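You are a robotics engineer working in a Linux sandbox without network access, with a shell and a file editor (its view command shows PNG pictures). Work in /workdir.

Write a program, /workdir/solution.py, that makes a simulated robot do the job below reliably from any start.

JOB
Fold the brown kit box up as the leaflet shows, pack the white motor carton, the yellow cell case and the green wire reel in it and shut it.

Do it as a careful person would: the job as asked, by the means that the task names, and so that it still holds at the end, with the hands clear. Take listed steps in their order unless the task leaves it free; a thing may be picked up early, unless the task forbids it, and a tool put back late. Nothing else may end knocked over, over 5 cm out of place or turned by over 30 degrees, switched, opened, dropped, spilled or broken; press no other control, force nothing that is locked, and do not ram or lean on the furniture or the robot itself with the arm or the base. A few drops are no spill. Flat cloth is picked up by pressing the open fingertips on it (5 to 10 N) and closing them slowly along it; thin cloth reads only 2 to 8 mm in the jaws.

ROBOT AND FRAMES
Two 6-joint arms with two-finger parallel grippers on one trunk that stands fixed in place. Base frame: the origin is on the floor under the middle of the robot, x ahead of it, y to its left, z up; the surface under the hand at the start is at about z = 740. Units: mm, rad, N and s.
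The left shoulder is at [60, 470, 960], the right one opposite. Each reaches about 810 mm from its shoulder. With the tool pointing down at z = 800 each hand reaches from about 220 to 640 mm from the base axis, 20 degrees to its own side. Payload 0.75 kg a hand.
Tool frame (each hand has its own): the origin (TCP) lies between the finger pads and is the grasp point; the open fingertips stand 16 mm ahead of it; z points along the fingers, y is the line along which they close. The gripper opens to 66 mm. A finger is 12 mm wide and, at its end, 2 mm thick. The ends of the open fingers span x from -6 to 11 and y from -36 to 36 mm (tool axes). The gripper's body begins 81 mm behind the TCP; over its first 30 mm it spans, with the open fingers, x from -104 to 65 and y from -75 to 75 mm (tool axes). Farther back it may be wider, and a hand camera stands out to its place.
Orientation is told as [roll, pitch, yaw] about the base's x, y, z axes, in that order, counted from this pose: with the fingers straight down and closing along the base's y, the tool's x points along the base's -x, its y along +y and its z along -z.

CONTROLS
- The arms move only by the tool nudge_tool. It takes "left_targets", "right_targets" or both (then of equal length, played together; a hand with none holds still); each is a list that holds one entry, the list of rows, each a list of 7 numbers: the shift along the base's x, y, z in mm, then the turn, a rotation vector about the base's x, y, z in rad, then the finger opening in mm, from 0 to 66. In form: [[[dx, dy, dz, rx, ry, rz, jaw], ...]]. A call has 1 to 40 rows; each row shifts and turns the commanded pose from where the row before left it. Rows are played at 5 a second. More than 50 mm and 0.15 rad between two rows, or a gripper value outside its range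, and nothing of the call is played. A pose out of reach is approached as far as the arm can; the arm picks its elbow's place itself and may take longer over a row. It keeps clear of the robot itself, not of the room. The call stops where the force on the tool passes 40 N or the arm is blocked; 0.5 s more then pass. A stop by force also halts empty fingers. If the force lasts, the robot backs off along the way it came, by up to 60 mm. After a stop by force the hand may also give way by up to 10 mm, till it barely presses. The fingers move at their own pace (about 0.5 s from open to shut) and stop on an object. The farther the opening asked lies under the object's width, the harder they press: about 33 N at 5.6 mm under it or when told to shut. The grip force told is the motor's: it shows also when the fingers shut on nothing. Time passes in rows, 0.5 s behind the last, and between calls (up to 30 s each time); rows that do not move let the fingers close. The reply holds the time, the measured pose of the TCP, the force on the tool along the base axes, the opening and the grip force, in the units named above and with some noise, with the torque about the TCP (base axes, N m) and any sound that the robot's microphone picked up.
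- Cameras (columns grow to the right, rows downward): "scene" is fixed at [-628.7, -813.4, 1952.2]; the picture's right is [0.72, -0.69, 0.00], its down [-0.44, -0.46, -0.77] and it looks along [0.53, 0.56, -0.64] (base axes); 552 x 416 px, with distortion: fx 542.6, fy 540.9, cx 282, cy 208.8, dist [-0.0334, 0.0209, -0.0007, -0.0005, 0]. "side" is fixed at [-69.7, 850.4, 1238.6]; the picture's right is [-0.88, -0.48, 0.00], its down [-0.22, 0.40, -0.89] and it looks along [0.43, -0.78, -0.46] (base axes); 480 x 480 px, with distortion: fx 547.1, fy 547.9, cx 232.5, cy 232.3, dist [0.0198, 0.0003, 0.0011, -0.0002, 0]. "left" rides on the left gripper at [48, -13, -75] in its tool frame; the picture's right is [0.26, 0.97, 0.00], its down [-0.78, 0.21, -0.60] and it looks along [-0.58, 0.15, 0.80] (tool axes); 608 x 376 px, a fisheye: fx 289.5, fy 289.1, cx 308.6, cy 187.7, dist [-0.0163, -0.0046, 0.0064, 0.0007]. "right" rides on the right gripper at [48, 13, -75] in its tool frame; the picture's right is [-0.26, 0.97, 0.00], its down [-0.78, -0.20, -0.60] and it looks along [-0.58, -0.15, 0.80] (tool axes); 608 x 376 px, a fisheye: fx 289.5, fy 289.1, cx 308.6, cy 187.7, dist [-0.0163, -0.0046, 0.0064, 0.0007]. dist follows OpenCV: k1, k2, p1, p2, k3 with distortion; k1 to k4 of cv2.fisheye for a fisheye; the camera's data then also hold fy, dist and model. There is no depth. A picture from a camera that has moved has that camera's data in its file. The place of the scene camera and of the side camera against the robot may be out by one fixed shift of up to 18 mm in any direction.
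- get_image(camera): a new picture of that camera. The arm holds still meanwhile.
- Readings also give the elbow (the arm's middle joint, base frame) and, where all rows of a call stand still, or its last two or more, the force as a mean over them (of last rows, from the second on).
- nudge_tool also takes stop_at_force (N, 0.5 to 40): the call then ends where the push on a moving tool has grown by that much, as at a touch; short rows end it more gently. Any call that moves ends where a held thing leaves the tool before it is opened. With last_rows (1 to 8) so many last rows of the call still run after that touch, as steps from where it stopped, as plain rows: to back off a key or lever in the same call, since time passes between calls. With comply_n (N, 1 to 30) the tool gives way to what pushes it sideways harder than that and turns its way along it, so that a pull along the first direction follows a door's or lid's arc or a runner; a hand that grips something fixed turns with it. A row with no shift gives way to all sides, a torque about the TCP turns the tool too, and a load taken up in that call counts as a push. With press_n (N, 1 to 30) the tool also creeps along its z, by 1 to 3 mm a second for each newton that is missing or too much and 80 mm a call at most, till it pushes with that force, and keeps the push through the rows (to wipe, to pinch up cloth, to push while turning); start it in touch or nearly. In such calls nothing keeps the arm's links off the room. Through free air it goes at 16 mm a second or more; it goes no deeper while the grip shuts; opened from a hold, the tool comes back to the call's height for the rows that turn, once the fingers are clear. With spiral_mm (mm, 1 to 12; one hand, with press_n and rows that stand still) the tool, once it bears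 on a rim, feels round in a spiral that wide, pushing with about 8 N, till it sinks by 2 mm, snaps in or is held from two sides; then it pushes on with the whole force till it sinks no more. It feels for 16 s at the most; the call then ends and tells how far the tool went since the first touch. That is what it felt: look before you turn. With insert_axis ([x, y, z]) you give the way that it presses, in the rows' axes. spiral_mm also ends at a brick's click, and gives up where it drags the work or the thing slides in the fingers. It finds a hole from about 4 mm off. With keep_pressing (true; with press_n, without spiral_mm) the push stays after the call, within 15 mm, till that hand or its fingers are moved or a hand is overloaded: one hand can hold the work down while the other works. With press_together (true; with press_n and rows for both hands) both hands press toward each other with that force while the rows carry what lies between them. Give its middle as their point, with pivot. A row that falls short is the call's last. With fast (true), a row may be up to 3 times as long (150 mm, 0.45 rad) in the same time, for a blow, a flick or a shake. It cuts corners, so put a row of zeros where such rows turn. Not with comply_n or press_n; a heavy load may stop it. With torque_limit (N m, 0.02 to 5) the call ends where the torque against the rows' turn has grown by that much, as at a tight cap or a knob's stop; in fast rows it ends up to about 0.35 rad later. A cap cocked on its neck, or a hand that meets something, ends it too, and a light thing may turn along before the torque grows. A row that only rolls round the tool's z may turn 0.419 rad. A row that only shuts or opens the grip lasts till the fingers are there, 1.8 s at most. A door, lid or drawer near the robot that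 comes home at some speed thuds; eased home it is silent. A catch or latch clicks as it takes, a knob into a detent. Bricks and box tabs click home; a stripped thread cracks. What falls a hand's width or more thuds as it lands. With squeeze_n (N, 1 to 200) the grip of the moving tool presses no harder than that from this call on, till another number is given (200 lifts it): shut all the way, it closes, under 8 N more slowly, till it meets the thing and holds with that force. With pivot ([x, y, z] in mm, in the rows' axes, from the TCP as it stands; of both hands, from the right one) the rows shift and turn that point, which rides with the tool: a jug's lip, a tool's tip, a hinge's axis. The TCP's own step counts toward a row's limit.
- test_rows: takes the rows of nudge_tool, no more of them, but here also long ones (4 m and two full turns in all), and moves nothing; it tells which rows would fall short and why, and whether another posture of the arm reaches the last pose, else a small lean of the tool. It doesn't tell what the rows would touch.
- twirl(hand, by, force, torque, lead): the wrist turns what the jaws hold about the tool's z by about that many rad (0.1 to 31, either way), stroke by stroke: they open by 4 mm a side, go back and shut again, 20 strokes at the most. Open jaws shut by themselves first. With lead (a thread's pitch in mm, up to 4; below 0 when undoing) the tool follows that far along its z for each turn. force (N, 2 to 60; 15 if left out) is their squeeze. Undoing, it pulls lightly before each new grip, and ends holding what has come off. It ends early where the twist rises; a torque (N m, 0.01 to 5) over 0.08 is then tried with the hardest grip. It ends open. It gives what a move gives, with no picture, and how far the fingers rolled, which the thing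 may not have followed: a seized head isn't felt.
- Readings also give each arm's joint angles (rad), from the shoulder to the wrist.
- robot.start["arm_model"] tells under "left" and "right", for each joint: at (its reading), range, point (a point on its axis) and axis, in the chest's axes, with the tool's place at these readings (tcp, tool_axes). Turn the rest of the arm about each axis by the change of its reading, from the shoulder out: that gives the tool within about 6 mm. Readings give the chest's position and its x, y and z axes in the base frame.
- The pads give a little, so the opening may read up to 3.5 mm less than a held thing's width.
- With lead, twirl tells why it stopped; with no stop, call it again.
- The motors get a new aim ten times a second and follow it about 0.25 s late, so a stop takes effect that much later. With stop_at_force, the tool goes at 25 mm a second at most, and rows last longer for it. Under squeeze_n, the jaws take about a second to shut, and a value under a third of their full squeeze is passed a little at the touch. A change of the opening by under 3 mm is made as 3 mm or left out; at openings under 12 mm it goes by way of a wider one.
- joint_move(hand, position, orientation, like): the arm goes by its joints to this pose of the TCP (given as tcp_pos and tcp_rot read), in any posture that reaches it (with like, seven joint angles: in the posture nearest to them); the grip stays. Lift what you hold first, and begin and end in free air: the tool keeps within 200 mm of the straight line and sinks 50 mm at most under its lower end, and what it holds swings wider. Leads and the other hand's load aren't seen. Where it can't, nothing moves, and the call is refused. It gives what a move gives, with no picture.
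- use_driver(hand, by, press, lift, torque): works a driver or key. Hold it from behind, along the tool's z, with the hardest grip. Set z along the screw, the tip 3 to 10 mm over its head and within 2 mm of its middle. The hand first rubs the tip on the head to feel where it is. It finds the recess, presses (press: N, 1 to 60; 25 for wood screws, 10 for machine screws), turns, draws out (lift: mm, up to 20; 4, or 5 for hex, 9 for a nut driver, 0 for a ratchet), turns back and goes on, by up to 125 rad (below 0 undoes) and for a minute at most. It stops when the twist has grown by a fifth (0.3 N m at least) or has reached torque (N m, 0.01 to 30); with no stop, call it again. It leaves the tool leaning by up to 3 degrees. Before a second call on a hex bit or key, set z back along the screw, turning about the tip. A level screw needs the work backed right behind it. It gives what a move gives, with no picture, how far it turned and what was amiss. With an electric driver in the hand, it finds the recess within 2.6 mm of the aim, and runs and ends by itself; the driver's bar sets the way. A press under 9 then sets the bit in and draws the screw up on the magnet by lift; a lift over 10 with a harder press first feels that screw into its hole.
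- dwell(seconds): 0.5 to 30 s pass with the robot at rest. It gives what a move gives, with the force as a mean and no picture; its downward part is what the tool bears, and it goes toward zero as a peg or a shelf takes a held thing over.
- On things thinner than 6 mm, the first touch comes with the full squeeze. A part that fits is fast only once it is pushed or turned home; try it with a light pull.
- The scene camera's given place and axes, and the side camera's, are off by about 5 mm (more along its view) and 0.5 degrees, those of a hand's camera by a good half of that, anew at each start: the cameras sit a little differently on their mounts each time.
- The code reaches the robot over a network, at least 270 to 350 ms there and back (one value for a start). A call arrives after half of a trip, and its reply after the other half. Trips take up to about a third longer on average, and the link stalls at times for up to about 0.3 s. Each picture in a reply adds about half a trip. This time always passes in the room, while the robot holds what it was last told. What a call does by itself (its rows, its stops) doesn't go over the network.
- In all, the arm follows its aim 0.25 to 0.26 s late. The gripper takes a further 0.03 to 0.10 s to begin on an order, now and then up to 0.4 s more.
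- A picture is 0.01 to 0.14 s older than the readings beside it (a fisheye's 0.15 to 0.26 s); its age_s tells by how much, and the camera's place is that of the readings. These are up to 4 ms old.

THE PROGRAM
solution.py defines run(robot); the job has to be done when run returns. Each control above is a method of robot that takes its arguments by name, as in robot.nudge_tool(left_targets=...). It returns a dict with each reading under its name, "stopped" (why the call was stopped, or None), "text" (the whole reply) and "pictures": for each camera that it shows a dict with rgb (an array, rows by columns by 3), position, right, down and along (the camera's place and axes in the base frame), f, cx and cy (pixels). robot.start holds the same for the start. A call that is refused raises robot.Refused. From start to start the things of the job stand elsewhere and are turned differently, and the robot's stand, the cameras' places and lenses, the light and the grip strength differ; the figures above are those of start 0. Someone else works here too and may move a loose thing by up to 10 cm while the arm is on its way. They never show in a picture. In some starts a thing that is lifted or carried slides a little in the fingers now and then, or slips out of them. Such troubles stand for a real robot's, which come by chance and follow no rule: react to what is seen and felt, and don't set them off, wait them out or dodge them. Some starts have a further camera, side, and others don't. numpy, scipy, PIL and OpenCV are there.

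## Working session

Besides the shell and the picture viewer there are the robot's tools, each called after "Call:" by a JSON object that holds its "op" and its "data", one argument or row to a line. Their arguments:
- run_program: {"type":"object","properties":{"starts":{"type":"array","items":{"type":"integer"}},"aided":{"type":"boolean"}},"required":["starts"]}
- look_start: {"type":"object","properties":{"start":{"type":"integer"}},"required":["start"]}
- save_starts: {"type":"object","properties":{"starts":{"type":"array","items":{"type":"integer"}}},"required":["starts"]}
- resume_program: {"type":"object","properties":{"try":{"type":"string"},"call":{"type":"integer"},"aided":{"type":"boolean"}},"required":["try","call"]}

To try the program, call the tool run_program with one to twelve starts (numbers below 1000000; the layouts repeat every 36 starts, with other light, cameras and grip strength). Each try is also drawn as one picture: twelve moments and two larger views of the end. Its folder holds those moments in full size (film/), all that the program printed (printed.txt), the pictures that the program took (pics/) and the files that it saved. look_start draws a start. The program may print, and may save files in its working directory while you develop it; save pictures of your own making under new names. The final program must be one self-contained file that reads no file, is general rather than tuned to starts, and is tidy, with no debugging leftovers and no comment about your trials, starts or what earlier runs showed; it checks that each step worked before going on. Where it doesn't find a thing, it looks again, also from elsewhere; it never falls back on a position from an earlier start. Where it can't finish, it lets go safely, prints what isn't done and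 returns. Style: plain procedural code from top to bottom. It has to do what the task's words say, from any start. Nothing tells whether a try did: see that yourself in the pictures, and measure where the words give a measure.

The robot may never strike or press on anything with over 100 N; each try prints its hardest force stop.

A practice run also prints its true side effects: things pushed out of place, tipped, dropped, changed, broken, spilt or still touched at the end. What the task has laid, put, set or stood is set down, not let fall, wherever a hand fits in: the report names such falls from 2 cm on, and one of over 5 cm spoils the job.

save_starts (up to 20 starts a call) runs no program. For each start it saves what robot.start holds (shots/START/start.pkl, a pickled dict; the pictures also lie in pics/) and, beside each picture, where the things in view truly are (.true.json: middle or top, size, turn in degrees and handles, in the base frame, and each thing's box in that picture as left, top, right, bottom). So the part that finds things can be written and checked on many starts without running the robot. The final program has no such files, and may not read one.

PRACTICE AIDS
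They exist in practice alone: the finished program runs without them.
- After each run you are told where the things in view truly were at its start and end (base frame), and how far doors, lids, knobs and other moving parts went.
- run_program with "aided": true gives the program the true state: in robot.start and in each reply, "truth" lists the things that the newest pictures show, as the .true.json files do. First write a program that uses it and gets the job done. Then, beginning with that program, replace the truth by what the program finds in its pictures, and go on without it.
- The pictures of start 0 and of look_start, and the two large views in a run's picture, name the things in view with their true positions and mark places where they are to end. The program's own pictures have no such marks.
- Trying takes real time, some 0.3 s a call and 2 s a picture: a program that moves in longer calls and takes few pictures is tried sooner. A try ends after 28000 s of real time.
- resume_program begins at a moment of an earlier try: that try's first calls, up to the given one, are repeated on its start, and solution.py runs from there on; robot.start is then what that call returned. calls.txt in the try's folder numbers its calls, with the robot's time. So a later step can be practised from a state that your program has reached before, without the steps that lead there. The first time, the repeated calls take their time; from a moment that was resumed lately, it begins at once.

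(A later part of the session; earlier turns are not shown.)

```bash
cd /workdir; cat src/p3_see.py; cat dev/harness.py; cat dev/l.sh; cat solution.py
```

```text
# ---------------------------------------------------------------- the box as a model of hinged panels

def cut_blank():
    """For each panel: parent, hinge point, hinge axis, outline, and its edges (o free, h hinge, c cut, - unused)."""
    panels = {
        'base': (None, None, None, [(86.5, -91.5), (86.5, 91.5), (-86.5, 91.5), (-86.5, -91.5)], '----'),
        'front': ('base', (0, -91.5), (-1, 0), [(87.5, -91.5), (-87.5, -91.5), (-87.5, -140.5), (87.5, -140.5)],
                  'hc-c'),
        'top': ('front', (0, -140.5), (-1, 0), [(83, -140.5), (-83, -140.5), (-83, -147.4), (83, -147.4)], '----'),
        'inner': ('top', (0, -147.4), (-1, 0),
                  [(83, -147.4), (-83, -147.4), (-80, -193), (-64, -193), (-63, -196), (-31, -196), (-30, -193),
                   (30, -193), (31, -196), (63, -196), (64, -193), (80, -193)], '-oo-o-o-o-oo'),
        'back': ('base', (0, 91.5), (1, 0), [(-87.5, 91.5), (87.5, 91.5), (87.5, 140.6), (-87.5, 140.6)], 'hc-c'),
        'lid': ('back', (0, 140.6), (1, 0), [(-82, 140.2), (82, 140.2), (82, 313.5), (-82, 313.5)], 'h---'),
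        'flap': ('lid', (0, 313.5), (1, 0), [(-76, 313.5), (76, 313.5), (66, 353.7), (-66, 353.7)], 'hooo')}
    for s, end in ((1, '+'), (-1, '-')):
        for name, parent, point, axis, outline, edges in (
                ('side', 'base', (86.5, 0), (0, -1), [(86.5, 88), (86.5, -88), (135.5, -88), (135.5, 88)], 'h-o-'),
                ('front ear', 'side' + end, (0, -88), (-1, 0),
                 [(133.5, -87.3), (89.5, -87.3), (89.5, -147.5), (122.5, -147.5), (133.5, -127)], 'hcooo'),
                ('back ear', 'side' + end, (0, 88), (1, 0),
                 [(89.5, 88), (134, 88), (134, 126), (122.5, 144.5), (89.5, 144.5)], 'hoooc'),
                ('wing', 'lid', (82, 0), (0, -1),
                 [(82, 304), (82, 147), (95, 151), (110.5, 167.5), (122.5, 190), (122.5, 293)], 'h-oooo')):
            outline = [(s * x, y) for x, y in outline]
            if s < 0:
                outline, edges = outline[1::-1] + outline[:1:-1], edges[0] + edges[:0:-1]
            panels[name + end] = (parent, (s * point[0], point[1]), (axis[0], s * axis[1]), outline, edges)
    return panels


def edge_marks():
    """Points along the blank's edges: their panel, flat place, outward normal and kind of edge."""
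    lines = [('top', (80, -147), (-80, -147), 'h'), ('front', (80, -140), (-80, -140), 'h'),
             ('base', (30, -84.6), (64, -84.6), 'c'), ('base', (-64, -84.6), (-30, -84.6), 'c')]
    for name, (_, _, _, outline, edges) in PANELS.items():
        lines += [(name, a, b, kind) for a, b, kind in zip(outline, outline[1:] + outline[:1], edges) if kind != '-']
    marks = []
    for name, a, b, kind in lines:
        along = np.subtract(b, a)
        count = max(1, int(np.linalg.norm(along) / 8))
        marks += [(list(PANELS).index(name), np.r_[a + along * (i + 0.5) / count, 0],
                   unit([along[1], -along[0], 0]), kind) for i in range(count)]
    return [np.array(column) for column in zip(*marks)]


def panel_map():
    """The flat blank at 1 mm a cell, about cell (400, 400): each cell holds its panel's number, or 255."""
    cells = np.full((800, 800), 255, np.uint8)
    for number, panel in enumerate(PANELS.values()):
        cv2.fillPoly(cells, [np.int32(np.round(panel[3])) + 400], number)
    return cells


PANELS = cut_blank()
MARK_PANEL, MARK_AT, MARK_OUT, MARK_KIND = edge_marks()
PANEL_MAP = panel_map()


def placed(box):
    """For each panel the rotation and the shift that take its flat middle plane to the base frame."""
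    tilted = turn('x', box.get('roll', 0)) @ turn('y', box.get('pitch', 0))
    frames = {'base': (tilted @ turn('z', box['yaw']), np.array([box['x'], box['y'], TABLE + 1.5 + box.get('z', 0)]))}
    for name, (parent, point, axis, _, _) in list(PANELS.items())[1:]:
        axes, origin = frames[parent]
        fold, point = rotation(np.r_[axis, 0] * np.radians(box.get(name, 0))), np.r_[point, 0]
        frames[name] = axes @ fold, origin + axes @ (point - fold @ point)
    return [np.array(column) for column in zip(*frames.values())]


def world(point):
    return turn('z', BOX['yaw']) @ np.asarray(point, float) + [BOX['x'], BOX['y'], TABLE]


def turned(axes):
    return turn('z', BOX['yaw']) @ axes


def local(point, box=BOX):
    return (point - np.array([box['x'], box['y'], TABLE])) @ turn('z', box['yaw'])


# ---------------------------------------------------------------- pictures

def nominal_mount(hand):
    """The camera's place and axes in the tool frame; in the mirrored world its axes are mirrored too."""
    real = SIDE[hand] * LINK['mirror']
    flip = np.diag([1, LINK['mirror'], 1])
    return flip @ [48.2, -12.85 * real, -75.1], flip @ turn('z', 90 - 14.85 * real) @ turn('x', -36.62)


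def camera_pose(hand, q, calibration):
    """Where the camera truly is: the calibration holds six joint offsets and the mount's shift and turn."""
    tcp, tool = forward(hand, q + calibration[:6])
    place, axes = nominal_mount(hand)
    return tcp + tool @ (place + calibration[6:9]), tool @ rotation(calibration[9:]) @ axes


def project(view, points):
    ray = (points - view['eye']) @ view['axes']
    radius = np.hypot(ray[..., 0], ray[..., 1]) + 1e-9
    angle = np.minimum(np.arctan2(radius, ray[..., 2]), 1.5)
    scale = angle * np.polyval(np.r_[view['dist'][::-1], 1], angle ** 2) / radius
    return ray[..., :2] * scale[..., None] * view['focal'] + view['centre']


def sample(image, pixels):
    """The image at these pixels; zero outside it."""
    grid = np.float32(pixels).reshape(len(pixels), -1, 2)
    return cv2.remap(image, grid, None, cv2.INTER_LINEAR).reshape(pixels.shape[:-1] + image.shape[2:])


def table_points(xs, ys, z=TABLE):
    return np.stack(np.meshgrid(xs, ys, [z], indexing='ij'), -1)[:, :, 0]


def make_view(hand, picture):
    """A picture with its camera's pose, its colours against the table's, and its edge filters."""
    flip = np.diag([1, LINK['mirror'], 1])
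    place, axes = nominal_mount(hand)
    tool = flip @ np.array([picture['right'], picture['down'], picture['along']]).T @ axes.T
    q = inverse(hand, flip @ picture['position'] - tool @ place, tool, ARM[hand]['q'])
    view = {'hand': hand, 'q': q, 'dist': np.array(picture['dist']), 'focal': (picture['f'], picture['fy']),
            'centre': (picture['cx'], picture['cy'])}
    view['eye'], view['axes'] = camera_pose(hand, q, ARM[hand]['calibration'])

    logs = np.log(np.float32(picture['rgb']) + 4)
    red, green, blue = cv2.split(cv2.GaussianBlur(logs, (0, 0), 0.9))
    colours = np.dstack([(red + green + blue) / 3, red - blue, red + blue - 2 * green])
    if 'table' not in ARM[hand]:
        seen = sample(colours, project(view, table_points(np.arange(300, 560, 8), np.arange(-460, 500, 8))))
        ARM[hand]['table'] = np.median(seen[seen[..., 0] > np.percentile(seen[..., 0], 98) - 0.7], 0)
    view['light'], view['warmth'], view['hue'] = cv2.split(np.float32(colours - ARM[hand]['table']))

    brightest = ARM[hand]['brightest'] = np.maximum(ARM[hand]['brightest'], view['light'] + view['warmth'])
    view['clear'] = cv2.erode(np.float32(brightest > -0.9), np.ones((9, 9)), borderValue=0)
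    brown = np.float32((np.abs(view['warmth']) < 0.22) & (view['light'] > -1.1))
    view['brown'] = cv2.erode(cv2.morphologyEx(brown, cv2.MORPH_CLOSE, np.ones((7, 7))), np.ones((9, 9))) * view['clear']

    def derivative(image, blur, dx, dy):
        return cv2.Sobel(cv2.GaussianBlur(image, (0, 0), blur), -1, dx, dy, ksize=3) / (8 if dx + dy == 1 else 4)

    light = logs.mean(2)
    view['slopes'] = np.dstack([derivative(image, blur, *order) for image, blur in ((light, 0.8), (view['hue'], 1.3))
                                for order in ((1, 0), (0, 1))])
    view['steepest'] = cv2.dilate(np.hypot(*cv2.split(view['slopes'])[:2]), np.ones((7, 7)))
    view['bends'] = np.dstack([derivative(light, 1.2, *order) for order in ((2, 0), (1, 1), (0, 2))])
    return view


# ---------------------------------------------------------------- finding the box in pictures

def visible_marks(view, box):
    """The edge marks that no panel hides: their numbers, their places on their panels, and whether they lie flat."""
    axes, origins = placed(box)
    own = axes[MARK_PANEL]
    points = np.einsum('nij,nj->ni', own, MARK_AT) + origins[MARK_PANEL]
    to_eye = np.einsum('nji,nj->ni', own, view['eye'] - points)
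    flat = (np.einsum('nj,j->n', own[:, :, 2], axes[0, :, 2]) > 0.995) & (points[:, 2] < origins[0, 2] + 25)
    fold = np.array([box.get(name, 0) for name in PANELS])[MARK_PANEL]
    face = np.sign(to_eye[:, 2])
    outline = (MARK_KIND == 'o') | (MARK_KIND == 'c') & ~flat
    spots = MARK_AT.copy()
    spots[:, 2] = face * np.where(outline & ((to_eye * MARK_OUT).sum(1) > 0), -1.0, 1.5)
    inside = (MARK_KIND == 'h') & (face > 0)
    spots -= MARK_OUT * (inside * 1.5 * np.tan(np.radians(np.clip(fold, 0, 110)) / 2))[:, None]
    spots += MARK_OUT * ((MARK_KIND == 'c') & flat & (MARK_PANEL > 0))[:, None]
    points = np.einsum('nij,nj->ni', own, spots) + origins[MARK_PANEL]
    eyes = np.einsum('pji,pj->pi', axes, view['eye'] - origins)[:, None]
    ends = np.einsum('pji,pnj->pni', axes, points - origins[:, None])
    share = eyes[..., 2:] / (eyes[..., 2:] - ends[..., 2:] + 1e-9)
    cells = np.clip(eyes + share * (ends - eyes) + 400.5, 0, 799).astype(int)
    numbers = np.arange(len(PANELS))[:, None]
    hidden = (PANEL_MAP[cells[..., 1], cells[..., 0]] == numbers) & (numbers != MARK_PANEL)
    hidden &= (share[..., 0] > 0) & (share[..., 0] < 1)
    keep = np.flatnonzero(~hidden.any(0))
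    return keep, spots[keep], flat[keep], np.abs(unit(to_eye)[keep, 2])


def mark_pixels(view, frames, keep, spots):
    axes, origins = frames
    return project(view, np.einsum('nij,nj->ni', axes[MARK_PANEL[keep]], spots) + origins[MARK_PANEL[keep]])


def edge_search(view, box, reach):
    """How much the picture looks like each mark's edge, at steps of up to reach pixels across that edge."""
    keep, spots, flat, facing = visible_marks(view, box)
    upright = 'z' not in box
    frames, out, kind = placed(box), MARK_OUT[keep], MARK_KIND[keep][:, None]
    pixels = mark_pixels(view, frames, keep, spots)
    along = mark_pixels(view, frames, keep, spots + np.cross([0, 0, 1], out)) - pixels
    across = unit(along[:, ::-1] * [1, -1])
    across *= np.where(((mark_pixels(view, frames, keep, spots + out) - pixels) * across).sum(1) < 0, -1, 1)[:, None]
    steps = np.arange(-reach, reach + 0.1, 0.5 if reach < 10 else 1.0)
    line = pixels[:, None] + steps[:, None] * across[:, None]
    patch = line[:, :, None] + np.linspace(-4, 4, 5)[:, None] * along[:, None, None]
    slopes, bends = sample(view['slopes'], patch).mean(2), sample(view['bends'], patch).mean(2)
    nx, ny = across[:, :1], across[:, 1:]
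    step = (slopes[..., 0] * nx + slopes[..., 1] * ny) / 0.04
    steepest = sample(view['steepest'], patch).mean(2) / 0.04 + 1e-6
    hue = -(slopes[..., 2] * nx + slopes[..., 3] * ny) / 0.011
    groove = (bends[..., 0] * nx * nx + 2 * bends[..., 1] * nx * ny + bends[..., 2] * ny * ny) / 0.01
    lying = np.where(kind == 'o', 0.5 * np.minimum(np.abs(step), 1.6) + 0.7 * np.clip(hue, -1, 1)
                     + 0.2 * np.clip(step, -1, 1), np.clip(groove / np.where(kind == 'h', 1, 2.5), -1, 1.3))
    lying *= np.where(kind == 'o', np.clip(2.5 / steepest, 0, 1) ** 2, 1)
    raised = np.minimum(0.6 * np.log2(1 + np.abs(step)), 1.4) * np.clip(np.abs(step) / steepest / 0.7, 0, 1) ** 2
    raised = np.maximum(raised, np.clip(groove / 2, 0, 1.4) * np.clip(3 / steepest, 0, 1) ** 2)
    match = np.where(flat[:, None] | (kind == 'h'), np.maximum(lying, 0.7 * raised * upright), raised)
    valid = sample(view['clear' if upright else 'brown'], line) > 0.9
    use = (valid.mean(1) > 0.5) & (np.linalg.norm(along, axis=1) > 0.25)
    return {'keep': keep[use], 'spots': spots[use], 'pixels': pixels[use], 'across': across[use], 'steps': steps,
            'match': (match * valid)[use], 'flat': flat[use], 'facing': facing[use]}


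def fit_box(views, box, spread, reaches=(12, 6, 3)):
    """Draws the model's edges onto the pictures'. spread tells which of the box's numbers may change, and how far.

    Returns the box, the information matrix of those numbers, and how many marks found their edge of how many in view.
    """
    names, prior = list(spread), np.array(list(spread.values()), float) ** -2
    first = np.array([box.get(name, 0.0) for name in names])
    values = first.copy()

    def with_values(numbers):
        return {**box, **dict(zip(names, numbers))}

    for reach in reaches:
        searches = [edge_search(view, with_values(values), reach) for view in views]
        match, steps = np.concatenate([s['match'] for s in searches]), searches[0]['steps']

        def shifts(numbers):
            frames = placed(with_values(numbers))
            return np.concatenate([((mark_pixels(view, frames, s['keep'], s['spots']) - s['pixels']) * s['across']).sum(1)
                                   for view, s in zip(views, searches)])

        slope = np.array([shifts(values + 0.1 * e) / 0.1 for e in np.eye(len(names))]).T
        liking = np.exp(4 * np.minimum(match, 1.1) + 1.5 * match) * (match > 0.15)
        move = np.zeros(len(names))
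        for width in np.repeat([0.55 * reach, 0.4 * reach, 0.3 * reach], 3):
            miss = steps - (slope @ move)[:, None]
            weights = liking * np.exp(-0.5 * (miss / width) ** 2)
            total = weights.sum(1) + 1e-9
            sure = total / (total + 12 * width / (steps[1] - steps[0]))
            mean = (weights * miss).sum(1) / total
            variance = (weights * miss ** 2).sum(1) / total - mean ** 2
            trust = sure / (0.15 * variance + 0.25 + (0.25 * width) ** 2)
            information = slope.T @ (trust[:, None] * slope)
            move += np.linalg.solve(information + np.diag(prior),
                                    slope.T @ (trust * mean) - prior * (values + move - first))
        values = values + move
    return with_values(values), information, sure.sum(), len(sure)


def blank_guesses(views):
    """Likely places of the flat blank, which is a shade darker and less yellow than the table; the best first."""
    xs, ys = np.arange(-160, 1000, 5), np.arange(-700, 760, 5)
    grid = table_points(xs, ys)
    card, weight = 0, 0.05
    for view in views:
        pixels = project(view, grid)
        known = sample(view['brown'], pixels)
        shade = sample(cv2.GaussianBlur(view['hue'] / 0.08 - view['light'] / 0.2, (0, 0), 1), pixels) * known
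        shade -= cv2.GaussianBlur(shade, (0, 0), 7) / (cv2.GaussianBlur(known, (0, 0), 7) + 1e-3)
        share = known * (400 / np.linalg.norm(grid - view['eye'], axis=-1)) ** 4
        card, weight = card + share * np.clip(shade, -0.3, 0.3), weight + share
    blank = np.float32(PANEL_MAP < 255)
    for x, y, _ in MARK_AT[MARK_KIND != 'o']:
        cv2.circle(blank, (int(x) + 400, int(y) + 400), 5, 1.7, -1)
    blank = cv2.GaussianBlur(blank, (0, 0), 6) - cv2.GaussianBlur(blank, (0, 0), 35)
    around = table_points(np.arange(-400, 401, 5), np.arange(-400, 401, 5), 0)
    peaks = []
    for yaw in range(0, 360, 3):
        shape = sample(blank, (around @ turn('z', yaw))[..., :2] + 400)
        _, score, _, (column, row) = cv2.minMaxLoc(cv2.matchTemplate(np.float32(card / weight), shape, cv2.TM_CCORR))
        peaks.append((score, xs[row] + 400.0, ys[column] + 400.0, float(yaw)))
    guesses = []
    for _, x, y, yaw in sorted(peaks, reverse=True):
        if all(abs(wrapped(yaw - other['yaw'])) > 12 for other in guesses):
            guesses.append({'x': x, 'y': y, 'yaw': yaw})
    return guesses[:5]


def blank_in_view(view, box):
    """The flat blank's full pose as one camera sees it, which takes in that camera's own error."""
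    spread = {'x': 30, 'y': 30, 'z': 12, 'roll': 3, 'pitch': 3, 'yaw': 5}
    starts = [{**box, 'x': box['x'] + dx, 'y': box['y'] + dy} for dx, dy in ((0, 0), (14, 0), (-14, 0), (0, 14), (0, -14))]
    return max((fit_box([view], start, spread, (22, 12, 6, 3)) for start in starts), key=lambda fit: fit[2])

"""dev wrapper round the final program: logging, truth, resume. MODE: 'truth' replaces what look() finds."""
import sys,pickle,glob,copy,time,traceback; sys.path.insert(0,'/workdir/dev')
import numpy as np, cv2, off, boxm
F=off.load(); H=dict(n=0,rec=[],true=None,items={},pics=0); T0=time.time()
NAMES={'wire reel':'green wire reel','motor carton':'white motor carton','cell case':'yellow cell case'}
OLD={n:n.replace('front ear','fear').replace('back ear','bear') for n in list(F.PANELS)[1:]}
def log(*a):
    with open('log.txt','a') as f: print(*a,file=f)
def f1(v,n=1): return '['+' '.join(f'{a:.{n}f}' for a in v)+']'
def state(): return copy.deepcopy(dict(ARM={h:{k:v for k,v in a.items() if k!='brightest'} for h,a in F.ARM.items()},BOX=F.BOX,ITEM=F.ITEM,mirror=F.LINK['mirror'],true=H['true'],items=H['items'],off=H.get('off'),seen=F.LINK.get('seen')))
def true_box():
    b=H['true']; m=F.LINK['mirror']
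    if not b: return None
    sw=lambda n:n if m>0 or n[-1] not in'+-' else n[:-1]+('-' if n[-1]=='+' else '+')
    return dict(x=b['x'],y=b['y']*m,yaw=np.degrees(b['yaw']) if m>0 else 180-np.degrees(b['yaw']),**{n:np.degrees(b.get(OLD[sw(n)],0)) for n in OLD})
def true_item(n):
    t=H['items'].get(n); m=F.LINK['mirror']; return t and np.array([t['centre'][0],t['centre'][1]*m,t['yaw']*m,t['centre'][2],t['tilt']])
def fresh(n): return OLD[n if F.LINK['mirror']>0 or n[-1] not in'+-' else n[:-1]+('-' if n[-1]=='+' else '+')] in H['fresh']
def take_truth(r):
    if 'truth' in r:
        T={t['name']:t for t in r['truth']}; H['true']=boxm.box_from_truth(T,H['true']); H['T']=T; H.setdefault('fresh',set()).update(k for k,v in boxm.TN.items() if 'brown kit box '+v in T)
        H['items'].update({n:T[m] for n,m in NAMES.items() if m in T})
def where():
    f=[x for x in traceback.extract_stack() if x.filename.endswith('final.py') and x.name not in('follow','travel','lift','work','take_picture','both_pictures','<lambda>','<listcomp>','both')]
    return (f[-1].name+':'+str(f[-1].lineno)) if f else '-'
class Proxy:
    def __init__(s,robot): s.r=robot; s.start=robot.start; s.Refused=robot.Refused
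    def nudge_tool(s,**kw):
        k=H.get('split'); keys=[a for a in kw if a.endswith('_targets')]; n=len(kw[keys[0]][0])
        if not k or any(x.name in('travel','pin','lift') for x in traceback.extract_stack()[-4:]): return s.one(**kw)
        text=''
        for i in range(0,n,k):
            r=s.one(**{**kw,**{a:[kw[a][0][i:i+k]] for a in keys}}); text+=r['text']; s.get_image(H.get('cam','scene')); t=true_box(); log('      row',min(i+k,n),f1([t['x'],t['y'],t['yaw']%360]),angles(t))
            if r['stopped']: break
        return {**r,'text':text}
    def one(s,**kw):
        try: r=s.r.nudge_tool(**kw)
        except s.Refused as e: H['n']+=1; log(H['n'],where(),'REFUSED',str(e)[:200]); raise
        H['n']+=1; F.LINK['reply']=r; out=[]; tb=true_box() if 0 else F.BOX; B=F.turn('z',tb.get('yaw',0))
        for h in F.SIDE:
            if F.real(h)+'_targets' in kw:
                p,R=F.tip_pose(h,F.joints(h)); a,Ra=F.aim(h); f=np.array(r[F.real(h)+'_force'])*[1,F.LINK['mirror'],1]
                out.append(f"{h[0]} {f1(F.local(p) if F.BOX else p)} d{f1((p-a)@B)} r{f1(np.degrees(F.rotvec(R@Ra.T))@B)} F{f1(f@B,0)} g{F.gap(h)}")
        extra=[l for l in r['text'].split('\n') if l and not l.startswith(('t:','left_','right_','chest','left joints','right joints','stop'))]
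        free=any(x.name=='travel' for x in traceback.extract_stack()[-5:])
        log(H['n'],('go ' if free else '')+where(),' | '.join(out),(r['stopped'] or '')[:90],extra or '')
        H['rec'].append(dict(kind='move',n=H['n'],free=free,at=where(),r={k:v for k,v in r.items() if k not in('pictures','truth')},hands=[h for h in F.SIDE if F.real(h)+'_targets' in kw],st=state())); return r
    def dwell(s,**kw): H['n']+=1; return s.r.dwell(**kw)
    def get_image(s,camera):
        r=s.r.get_image(camera=camera); H['n']+=1; take_truth(r); p=dict(r['pictures'][camera]); p['rgb']=cv2.imencode('.png',p['rgb'])[1]
        H['rec'].append(dict(kind='pic',n=H['n'],cam=camera,at=where(),pic=p,st=state(),box=true_box(),items={n:true_item(n) for n in NAMES})); return r
def angles(b,t=None): return ' '.join(f"{OLD[n]}={b[n]:.0f}"+(f"/{t[n]:.0f}"+'?'*(not fresh(n)) if t else '') for n in OLD if abs(b[n])>3 or t and abs(t[n])>3)
def checkpoint():
    H['rec'].append(dict(kind='mark',n=H['n'],st=state(),bright={h:F.ARM[h]['brightest'] for h in F.SIDE} if not any(x['kind']=='mark' for x in H['rec']) else None,r={k:v for k,v in F.LINK['reply'].items() if k not in('pictures','truth')}))
def install(mode):
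    look0,cal0,solve0,find0=F.look,F.calibrate,F.solve_calibration,F.find_item
    def look(*c):
        before=dict(F.BOX); seen=dict(F.LINK['seen']); H['fresh']=set(); v=look0(*c); t=true_box(); b=F.BOX
        H['rec'].append(dict(kind='look',n=H['n'],before=before,after=dict(b),changed=c,true=t,fresh=[n for n in OLD if fresh(n)],seen=seen))
        if t:
            log(H['n'],'LOOK',c,f1([t['x'],t['y'],t['yaw']%360]),'err',f1([b['x']-t['x'],b['y']-t['y'],F.wrapped(b['yaw']-t['yaw'])]),angles(b,t))
            if 'truth' in mode:
                o=H.get('off',np.zeros(2)); e=np.array([b['x']-t['x'],b['y']-t['y']])-o; b.update({n:t[n] for n in OLD if fresh(n)})
                if np.abs(e).max()>5 or abs(F.wrapped(b['yaw']-t['yaw']))>2: log('   LOOK pose replaced'); b.update(x=t['x']+o[0],y=t['y']+o[1],yaw=t['yaw'])
                F.LINK['seen']=dict(b)
        else: log(H['n'],'LOOK',c,f1([b['x'],b['y'],b['yaw']%360]),angles(b))
        checkpoint(); return v
    def solve(views):
        r=solve0(views); t=true_box(); b=F.BOX
        log(H['n'],'CAL',len(views),' '.join(f'{h[0]}{m:.1f}' for h,m in r),'err',t and f1([b['x']-t['x'],b['y']-t['y'],F.wrapped(b['yaw']-t['yaw'])]))
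        if t: H['off']=np.array([b['x']-t['x'],b['y']-t['y']])
        for h in F.SIDE: c=F.ARM[h]['calibration']; log('   ',h,f1(c[:6]*1000),f1(c[6:9]),f1(c[9:]*1000))
        return r
    def find(view,name,*a):
        p,s=find0(view,name,*a); t=true_item(name)
        if a: log(H['n'],'ITEM',name,f1(p),f'{s:.2f}','true',t is not None and f1(t))
        return p,s
    def glance(h):
        b0=dict(F.BOX)
        try: glance0(h)
        finally:
            t=true_box(); b=F.BOX; o=H.get('off',np.zeros(2))
            log(H['n'],'GLANCE',h,'moved',f1([b[k]-b0[k] for k in('x','y','yaw')]),'err',t and f1([b['x']-t['x']-o[0],b['y']-t['y']-o[1],F.wrapped(b['yaw']-t['yaw'])]))
    glance0=F.glance; F.glance=glance
    F.look,F.solve_calibration,F.find_item=look,solve,find
def go(robot,mode='',run=None,then=None):
    """run: folder number to resume from (at the robot's current call); then: what to do instead of F.run"""
    install(mode); P=Proxy(robot); take_truth(robot.start)
    try:
        if robot.start['t']>0 and run:
            rec=pickle.load(open(glob.glob(f"/workdir/runs/{run[0]}_start{__import__(chr(111)+chr(115)).getcwd().split(chr(116))[-1]}/rec.pkl")[0],'rb')); marks=[x for x in rec if x['kind']=='mark']; x=[x for x in marks if x['n']==run[1]][-1]; st=x['st']
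            F.LINK.update(robot=P,reply=x['r'],heard='',mirror=st['mirror']); F.ARM.update(st['ARM']); F.BOX.update(st['BOX']); F.ITEM.update(st['ITEM']); H.update(n=run[1],true=st['true'],items=st['items'],off=st['off']); F.LINK['seen']=st['seen']
            for h in F.SIDE: F.ARM[h]['brightest']=marks[0]['bright'][h]
            checkpoint(); then()
        elif then: F.LINK.update(robot=P,reply=robot.start,heard=''); F.take_over(1); then()
        else: F.run(P)
    except F.Trouble as e: log('TROUBLE',e); print('trouble',e)
    except Exception: log(traceback.format_exc()); raise
    finally: log('wall',round(time.time()-T0),'t',F.LINK['reply']['t']); pickle.dump(H['rec'],open('rec.pkl','wb'))
def T(tag,names=('front','top','inner','front ear+','front ear-'),cam='scene'):
    F.LINK['robot'].get_image(cam); t=true_box(); log('   T',tag,f1([t['x'],t['y'],t['yaw']%360]),' '.join(f'{t[n]:.0f}' for n in names))
def ex(code): F.__dict__.update(T=T,H=H,log=log,checkpoint=checkpoint,f1=f1,true_box=true_box); exec(compile(code,'final.py','exec'),F.__dict__)
# log of a run without free moves: sh dev/l.sh RUN|- [regex] [lo hi]
python - "$@" <<'P'
import sys,glob,re
d=sorted(glob.glob('/workdir/runs/*'))[-1] if sys.argv[1]=='-' else glob.glob("/workdir/runs/*"+sys.argv[1].replace("/","_start")+("" if "/" in sys.argv[1] else "_*"))[0]
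pat=sys.argv[2] if len(sys.argv)>2 else '.'; lo=int(sys.argv[3]) if len(sys.argv)>3 else 0; hi=int(sys.argv[4]) if len(sys.argv)>4 else 99999; print('==',d[14:])
for l in open(d+'/log.txt'):
    w=l.split()
    if not w or not re.search(pat,l) or (w[0].isdigit() and (not lo<=int(w[0])<=hi or (w[1]=='go' and 'go' not in pat and 'stopped' not in l and 'REFUSED' not in l))): continue
    print(re.sub(r'\.0\b','',l.rstrip()).replace('the force on the tool passed its limit','force')[:int(__import__("os").environ.get("W",230))])
P
import sys; sys.path.insert(0,'/workdir/dev')
import harness
def run(robot): harness.go(robot,'truth',('087',340),lambda: harness.ex('''
H['split']=4
lower_lid()
'''))
```

```bash
cd /workdir; ls dev runs | head -150; cat dev/off.py dev/ed.py dev/ev.py dev/cache.py
```

```text
dev:
__pycache__
ang.sh
base.py
boxm.py
cache.py
cal2.py
cal3.py
cal4.py
cal5.py
cam.py
coll.py
ctl.py
dry.py
e.py
e1.py
e2.py
ed.py
ev.py
ev.sh
fing.py
flatfit.py
harness.py
it.py
it2.py
l.sh
l2.sh
l3.sh
layouts.py
lg.py
looks.py
mock.py
off.py
ov.py
p6_old.txt
pinsearch.py
prim.py
prim_055.py
prim_old.py
resid.py
rob.py
sf.py
sheet.py
sight.pkl
t.py
x1.py

runs:
003_start5
004_start8
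005_start8
006_start14
007_start14
008_start14
009_start14
010_start14
011_start14
012_start14
013_start14
014_start14
015_start14
016_start14
017_start14
018_start14
019_start14
020_start14
021_start14
022_start14
023_start14
024_start14
025_start14
026_start14
027_start14
028_start14
029_start14
030_start14
031_start14
032_start14
033_start14
034_start14
035_start14
036_start14
037_start14
038_start14
039_start14
040_start14
041_start14
042_start14
043_start14
044_start14
045_start14
046_start14
047_start14
048_start14
049_start14
050_start14
051_start14
052_start14
053_start14
054_start14
055_start14
056_start14
056_start5
056_start8
057_start8
058_start8
059_start14
059_start5
059_start8
060_start14
061_start5
061_start8
062_start8
063_start8
064_start8
065_start8
066_start8
067_start14
067_start8
068_start14
069_start14
070_start14
071_start14
072_start14
073_start14
074_start14
075_start14
076_start14
077_start14
077_start8
078_start8
079_start8
080_start8
081_start8
082_start8
083_start14
084_start8
085_start8
086_start8
087_start1
087_start2
087_start3
088_start3
"""offline helpers: loads the parts of the final program as module F"""
import sys,types,glob,pickle,os,time; sys.path.insert(0,'/workdir/dev')
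import numpy as np, cv2, cam
np.set_printoptions(precision=2,suppress=True,linewidth=170)
def source(): return ''.join(open(f).read() for f in sorted(glob.glob('/workdir/src/p*.py')))
def load():
    open('/workdir/final.py','w').write(source()); F=types.ModuleType('final'); exec(compile(source(),'/workdir/final.py','exec'),F.__dict__); return F
def overlay(F,view,rgb,box,k=2):
    im=cv2.resize(rgb[:,:,::-1],None,fx=k,fy=k,interpolation=cv2.INTER_CUBIC); s=F.edge_search(view,box,1.5)
    for p,m in zip(s['pixels'],s['match'].max(1)): cv2.circle(im,tuple(np.int32(((p+.5)*k-.5)*8)),10,(0,255,0) if m>.6 else (0,0,255),-1,cv2.LINE_AA,3)
    return im[::-1,::-1].copy()
def sheet(ims,c,path='/workdir/m.png'):
    ims=list(ims)+[0*ims[0]]*(-len(ims)%c); cv2.imwrite(path,np.vstack([np.hstack(ims[i:i+c]) for i in range(0,len(ims),c)]))
import glob
def sub(old,new,count=1):
    hits=[f for f in sorted(glob.glob('/workdir/src/p*.py')) if old in open(f).read()]
    assert len(hits)==1,(len(hits),old[:70]); s=open(hits[0]).read(); assert count==0 or s.count(old)==count,(s.count(old),old[:70]); open(hits[0],'w').write(s.replace(old,new))
def func(name,new):
    import re
    for f in sorted(glob.glob('/workdir/src/p*.py')):
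        s=open(f).read(); m=re.search(r'^def '+name+r'\(.*?(?=^\S|\Z)',s[:],re.S|re.M)
        if m:
            a=s.index('def '+name+'(') if s.startswith('def '+name+'(') else s.index('\ndef '+name+'(')+1; r=re.search(r'\n(?=\S)',s[a:]); b=a+r.end() if r else len(s)
            tail='\n\n\n' if r else '\n\n'
            open(f,'w').write(s[:a]+(new.strip('\n')+tail if new.strip() else '')+s[b:]); return
    raise KeyError(name)
import off,pickle,sys,time
import numpy as np, cv2
F=off.load()
def cached(run,only=None):
    for x,m,raw in pickle.load(open(f'/workdir/cache/{run}.pkl','rb')):
        if only and x['n'] not in only: continue
        F.LINK['mirror']=m; flip=np.diag([1,m,1]); V=[]
        for r in raw:
            h=r['hand']; F.ARM[h]=dict(q=r['q'],calibration=r['cal'],table=r['table'],brightest=np.where(cv2.dilate(np.uint8(r['clear']),np.ones((9,9)))>0,0,-9.).astype('f4'))
            eye,ax=F.camera_pose(h,r['q'],np.zeros(12)); ax=flip@ax
            v=F.make_view(h,dict(rgb=r['rgb'],position=flip@eye,right=ax[:,0],down=ax[:,1],along=ax[:,2],dist=r['dist'],f=r['focal'][0],fy=r['focal'][1],cx=r['centre'][0],cy=r['centre'][1])); v['rgb']=r['rgb']; V.append(v)
        yield x,V
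if __name__=='__main__':
  for run in sys.argv[1:]:
    for x,V in cached(run):
        if not x['changed']: continue
        b=dict(x['before']); a=x['after']; t=x['true']; o=x['off'] if x['off'] is not None else np.zeros(2); b.update(x=t['x']+o[0],y=t['y']+o[1],yaw=t['yaw']); b=F.fit_box(V,b,{'x':3,'y':3,'yaw':1},(4,3))[0]; n=x['changed'][0]
        A=np.arange(-48 if 'ear' in n else 0,97,3.); S=np.array([F.match_score(V,{**b,n:g},n) for g in A]); k=S.argmax(); far=np.abs(A-A[k])>15; j=np.where(far,S,-999).argmax()
        print(run,x['n'],n,f"true {t[n]:.0f}{'' if n in x.get('fresh',[n]) else '?'} exp {x['before'][n]:.0f} -> {A[k]:.0f}  next {A[j]:.0f} by {S[k]-S[j]:.1f}")
"""caches the looks of runs as compact pickles: (look record, raw pictures, arm states)"""
from looks import *
import os
os.makedirs('/workdir/cache',exist_ok=True)
for run in sys.argv[1:]:
    out=[]
    for x,V in iter_looks(run):
        out.append((x,F.LINK['mirror'],[dict(hand=v['hand'],rgb=v['rgb'],eye=v['eye'],axes=v['axes'],q=v['q'],dist=v['dist'],focal=v['focal'],centre=v['centre'],table=F.ARM[v['hand']]['table'],clear=v['clear']>0,cal=F.ARM[v['hand']]['calibration']) for v in V]))
    pickle.dump(out,open(f'/workdir/cache/{run}.pkl','wb')); print(run,len(out))
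```

```bash
cd /workdir; W=260 sh dev/l.sh 088/3; ls runs/088_start3/pics | head -40; ls start0 start0/pics; cat dev/dry.py
```

```text
== 088_start3
343 lower_lid:1235 l [79.2 245.3 97.8] d[12.2 187.5 -45] r[39.9 31.8 8.2] F[5 3 3] g43 | r [-80.1 243.2 98.9] d[-13.1 185.4 -43.9] r[39.6 -32 -8.5] F[-4 3 3] g42.6
      row 4 [460.4 18.3 90.9] front=90 top=79 inner=100 back=35 lid=16 flap=96 side+=91 fear+=90 bear+=88 wing+=49 side-=91 fear-=90 bear-=88 wing-=54
345 lower_lid:1235 l [78.7 196.3 133.9] d[11.7 138.4 -8.9] r[35.9 28.4 12.6] F[1 -0 -5] g43 | r [-81 196.5 137.9] d[-14 138.6 -4.9] r[35.9 -29.1 -12.8] F[-1 -0 -6] g42.6
      row 8 [459.8 17.4 91.4] front=90 top=79 inner=100 back=50 lid=19 flap=96 side+=91 fear+=90 bear+=88 wing+=49 side-=91 fear-=90 bear-=88 wing-=54
347 lower_lid:1235 l [81 151 149.4] d[14 93.1 6.6] r[30.2 22.4 18.6] F[1 -0 -6] g43 | r [-85 149.4 151.6] d[-18 91.5 8.8] r[30.4 -22.8 -18.9] F[-1 0 -5] g42.6
      row 12 [459.3 16.7 91.8] front=90 top=79 inner=100 back=60 lid=23 flap=96 side+=91 fear+=90 bear+=88 wing+=49 side-=91 fear-=90 bear-=89 wing-=54
349 lower_lid:1235 l [86 94.7 145] d[19 36.8 2.2] r[17 8.4 28.2] F[7 5 1] g43 | r [-91 94.4 145.6] d[-24 36.5 2.8] r[17.4 -8.1 -28.5] F[-7 5 -0] g42.6
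      row 16 [459 16.4 92.1] front=90 top=79 inner=100 back=73 lid=28 flap=96 side+=91 fear+=90 bear+=89 wing+=49 side-=91 fear-=90 bear-=89 wing-=54
351 lower_lid:1235 l [86.7 67 141.1] d[19.7 9.2 -1.7] r[0.5 -0.4 0.5] F[5 6 0] g43 | r [-91.7 66.2 141.9] d[-24.7 8.4 -0.9] r[0.1 0.2 -0.5] F[-5 7 -0] g42.6
      row 20 [459.2 16.5 92.1] front=90 top=79 inner=100 back=80 lid=28 flap=96 side+=91 fear+=90 bear+=89 wing+=49 side-=91 fear-=90 bear-=89 wing-=54
353 lower_lid:1235 l [74.2 63.7 140.5] d[7.2 5.8 -2.3] r[-0 -0.4 0.2] F[8 6 0] g43 | r [-78 62.3 141.9] d[-11 4.5 -0.9] r[-0.1 0.2 -0.3] F[-6 6 -0] g42.6
      row 24 [459.1 16.2 92] front=90 top=79 inner=100 back=86 lid=29 flap=96 side+=91 fear+=90 bear+=89 wing+=49 side-=91 fear-=90 bear-=89 wing-=54
355 lower_lid:1235 l [59.3 61.9 140.9] d[-7.7 4 -1.9] r[-0.1 0.1 -0] F[5 6 2] g43 | r [-64.7 60 142.5] d[2.3 2.2 -0.3] r[0.3 -0.1 -0.1] F[-7 7 -0] g42.6
      row 28 [459.4 15.9 92] front=90 top=79 inner=100 back=90 lid=31 flap=96 side+=91 fear+=90 bear+=90 wing+=49 side-=91 fear-=90 bear-=90 wing-=54
357 lower_lid:1238 l [58.2 41.6 125.4] d[-8.8 39.5 53.9] r[0.1 0 -0.3] F[5 7 3] g43 | r [-63.7 40.7 128] d[3.3 38.6 56.5] r[0.4 0.2 0.1] F[-5 7 0] g42.6
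      row 4 [459.6 16 92] front=90 top=79 inner=100 back=90 lid=44 flap=96 side+=91 fear+=90 bear+=90 wing+=49 side-=91 fear-=90 bear-=90 wing-=54
359 lower_lid:1238 l [57.6 21.9 111.4] d[-9.4 19.8 39.9] r[-0.2 0.5 -0.5] F[6 7 4] g42.8 | r [-61.4 21 112.9] d[5.6 18.9 41.4] r[-0.2 -0.7 -0.1] F[-6 8 2] g42.6
      row 8 [464.8 15.8 90.8] front=90 top=79 inner=100 back=91 lid=55 flap=96 side+=90 fear+=90 bear+=95 wing+=36 side-=91 fear-=90 bear-=94 wing-=39
361 lower_lid:1238 l [57.7 9.8 90.3] d[-9.3 7.7 18.8] r[-0.6 0.4 -0.4] F[5 6 5] g42.8 | r [-61.5 9.3 90.8] d[5.5 7.2 19.2] r[0 -0.3 0] F[-5 8 4] g42.6
      row 12 [465.3 15.9 90.9] front=90 top=79 inner=100 back=91 lid=70 flap=96 side+=90 fear+=90 bear+=99 wing+=15 side-=91 fear-=90 bear-=99 wing-=17
363 lower_lid:1238 l [58 5.2 73.8] d[-9 3.2 2.3] r[-0.5 0.6 -0.3] F[4 7 7] g42.8 | r [-61.9 3.6 75.6] d[5.1 1.5 4.1] r[-0.4 -0.7 0.1] F[-5 7 4] g42.6
      row 16 [465.5 15.8 91] front=90 top=79 inner=100 back=91 lid=80 flap=97 side+=90 fear+=90 bear+=102 side-=91 fear-=90 bear-=102
365 lower_lid:1240 l [78.7 2.7 77.2] d[-33.3 -15.4 -46.9] r[-1 0.2 -0.2] F[-8 -6 -2] g42.6 | r [-82.5 1.7 77.9] d[29.5 -16.4 -46.3] r[-0.6 -0.2 -0.3] F[7 -7 -2] g42.3
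      row 4 [466.1 16.2 90.9] front=90 top=79 inner=100 back=91 lid=78 flap=97 side+=90 fear+=90 bear+=98 side-=91 fear-=90 bear-=98
367 lower_lid:1240 l [108.7 18.7 122.9] d[-3.3 0.5 -1.2] r[-0.3 -0.2 0.2] F[-6 -7 -3] g43 | r [-114.1 15.9 126] d[-2.1 -2.3 1.9] r[-0.2 0.1 -0.6] F[7 -7 -3] g42.6
      row 8 [466.3 16.2 91] front=90 top=79 inner=100 back=73 lid=58 flap=97 side+=90 fear+=90 bear+=89 wing+=19 side-=91 fear-=90 bear-=89 wing-=17
wall 340 t 1052.7
389_right.json
389_right.png
393_scene.json
393_scene.png
395_scene.json
395_scene.png
397_scene.json
397_scene.png
399_scene.json
399_scene.png
401_scene.json
401_scene.png
403_scene.json
403_scene.png
405_scene.json
405_scene.png
407_scene.json
407_scene.png
409_scene.json
409_scene.png
411_scene.json
411_scene.png
413_scene.json
413_scene.png
415_scene.json
415_scene.png
417_scene.json
417_scene.png
start0:
pics

start0/pics:
000_left.json
000_left.png
000_right.json
000_right.png
000_scene.json
000_scene.png
000_side.json
000_side.png
"""kinematic dry run of the folding and packing steps with a perfect look: python dev/dry.py [dx dy dyaw]"""
import sys,os; sys.path.insert(0,'/workdir/dev')
import numpy as np, off, cam, mock, coll
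F=off.load(); os.makedirs('/tmp/mock',exist_ok=True); os.chdir('/tmp/mock')
d=[float(a) for a in sys.argv[1:4]] or [0,0,0]; s=int(sys.argv[4]) if len(sys.argv)>4 else 14
st=cam.start(s); T=cam.truth(s); m=mock.Mock(st,[]); import traceback,builtins
def pr(*a): f=[x for x in traceback.extract_stack() if x.filename.endswith('final.py') and x.name not in('follow','travel','lift')]; builtins.print(f[-1].name,f[-1].lineno,*a[2:])
mock.print=pr
F.LINK.update(robot=m,reply=st,heard=''); F.take_over(1)
def gap(h):
    n=[x.name for x in traceback.extract_stack()]
    if 'start_flap' in n: return 55
    if 'check_hold' in n: return sys._getframe(1).f_locals['width']
    return 3 if 'fold_ear' in n else 9
F.gap=gap
from scipy.spatial import cKDTree
CELLS=np.argwhere(F.PANEL_MAP[::4,::4]<255)*4; CP=F.PANEL_MAP[CELLS[:,0],CELLS[:,1]]; CX=np.c_[CELLS[:,::-1]-400.,np.zeros(len(CELLS))]; fol0=F.follow
def follow(paths,**k):
    n=max(len(p) for p in paths.values()); P={h:(paths[h]+paths[h][-1:]*n)[:n] if h in paths else [(*F.aim(h),F.ARM[h]['jaw'])]*n for h in F.SIDE}
    A,O=F.placed(F.BOX); tree=cKDTree(np.einsum('nij,nj->ni',A[CP],CX)+O[CP]); w=(99,); b=(99,); low=(99,); q2=0
    for i in range(n):
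        C={h:coll.parts(h,P[h][i][0]-P[h][i][1]@F.TIP,P[h][i][1],P[h][i][2]) for h in F.SIDE}; w=min(w,coll.handgap(C['left'],C['right']))
        for h in paths:
            for part,v in C[h].items():
                if part[0]!='f': dd,j=tree.query(v); b=min(b,(dd.min(),h,part,list(F.PANELS)[CP[j[dd.argmin()]]])); low=min(low,(v[:,2].min()-740,h,part))
    out=[t%v for t,v,lim in (('aim hands %.0f %s %s',w,20),('box %.0f %s %s %s',b,10),('low %.0f %s %s',low,12)) if v[0]<lim] 
    if out: pr(0,0,out)
    return fol0(paths,**k)
F.follow=follow; st['left_gripper_force']=st['right_gripper_force']=10; m.start.update(st)
F.take_picture=lambda h:None; F.fit_box=lambda v,b,*a:(b,0,100,100); look0=F.look
def look(*c):
    if F.BOX['front']>40: F.BOX.update(front=90,top=90,inner=90)
    if any(F.lies_at(p,1,1) for p in (F.WORK,F.LID_WORK,F.TRAY)):
        for k,v in zip(('x','y','yaw'),d): F.BOX[k]+=v
    F.travel({h:F.post(h) for h in F.SIDE})
F.look=look; F.find_item=lambda v,n,*a:(F.ITEM[n],2)
b=T['brown kit box']; F.BOX.update(dict.fromkeys(list(F.PANELS)[1:],0.),x=b['centre'][0],y=b['centre'][1],yaw=b['yaw'])
for n,k in {'wire reel':'green wire reel','motor carton':'white motor carton','cell case':'yellow cell case'}.items(): F.ITEM[n]=np.r_[T[k]['centre'][:2],T[k]['yaw']]
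F.LINK['seen']=dict(F.BOX); F.look(); F.fold_tray(); F.crease_lid(); F.pack(); F.shut(); print('ok',m.n,'calls',round(m.t))
```

```bash
cd /workdir; ls *.png *.md *.txt 2>/dev/null | head -30; python - <<'P'
import cv2,glob
fs=sorted(glob.glob('/workdir/runs/088_start3/pics/*scene.png'))
ims=[cv2.imread(f) for f in fs]
print(len(fs),ims[0].shape)
import numpy as np
sel=[ims[i] for i in (4,5,6,8)]
out=[cv2.resize(im[130:290,200:420],None,fx=3,fy=3,interpolation=cv2.INTER_CUBIC) for im in sel]
cv2.imwrite('/workdir/m.png',np.vstack([np.hstack(out[:2]),np.hstack(out[2:])]))
P
cat dev/coll.py
```

```text
m.png
m2.png
13 (416, 552, 3)
from boxm import *
def _box(lo,hi,ds=12):
    g=[np.linspace(a,b,max(2,int((b-a)/ds)+2)) for a,b in zip(lo,hi)]; P=np.stack(np.meshgrid(*g,indexing='ij'),-1).reshape(-1,3)
    return P[((P==lo)|(P==hi)).any(1)]
def _finger():
    out=[]
    for z in list(np.arange(16,-20,-3.))+list(np.arange(-20,-80,-6.)):
        x0=np.interp(-z,[-16,55,62,80],[-2,-31,-24,-24]); x1=np.interp(-z,[-16,25,45,58,64,80],[8,19,26,26,18,18]); y0=np.interp(-z,[-16,5,70],[0,0,6]); y1=np.interp(-z,[-16,30,45,80],[2,23,27,28])
        for x in np.linspace(x0,x1,4): out+=[(x,y0,z),(x,y1,z)]
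        out+=[(x0,(y0+y1)/2,z),(x1,(y0+y1)/2,z)]
    return np.array(out)
FING=_finger()
BODY={'rail':_box([-42,-77,-108],[-5,77,-74]),'body':_box([-42,-22,-140],[26,22,-81]),'d405':np.r_[_box([-106,-24,-140],[-62,24,-88]),_box([-120,-24,-140],[-100,24,-110])],'wrist':_box([-35,-35,-225],[35,35,-140],20)}
def parts(h,p,R,jaw):
    """p: TCP"""
    d=dict(BODY); d['eye']=_box([24,13*SGN[h]-12,-97],[64,13*SGN[h]+12,-73]); d['f+']=FING+[0,jaw/2,0]; d['f-']=FING*[1,-1,1]-[0,jaw/2,0]
    return {k:v@R.T+p for k,v in d.items()}
from scipy.spatial import cKDTree
def handgap(a,b):
    A=np.concatenate(list(a.values())); na=np.concatenate([[k]*len(v) for k,v in a.items()]); B=np.concatenate(list(b.values())); nb=np.concatenate([[k]*len(v) for k,v in b.items()])
    d,j=cKDTree(B).query(A); i=d.argmin(); return d[i],na[i],nb[j[i]]
```

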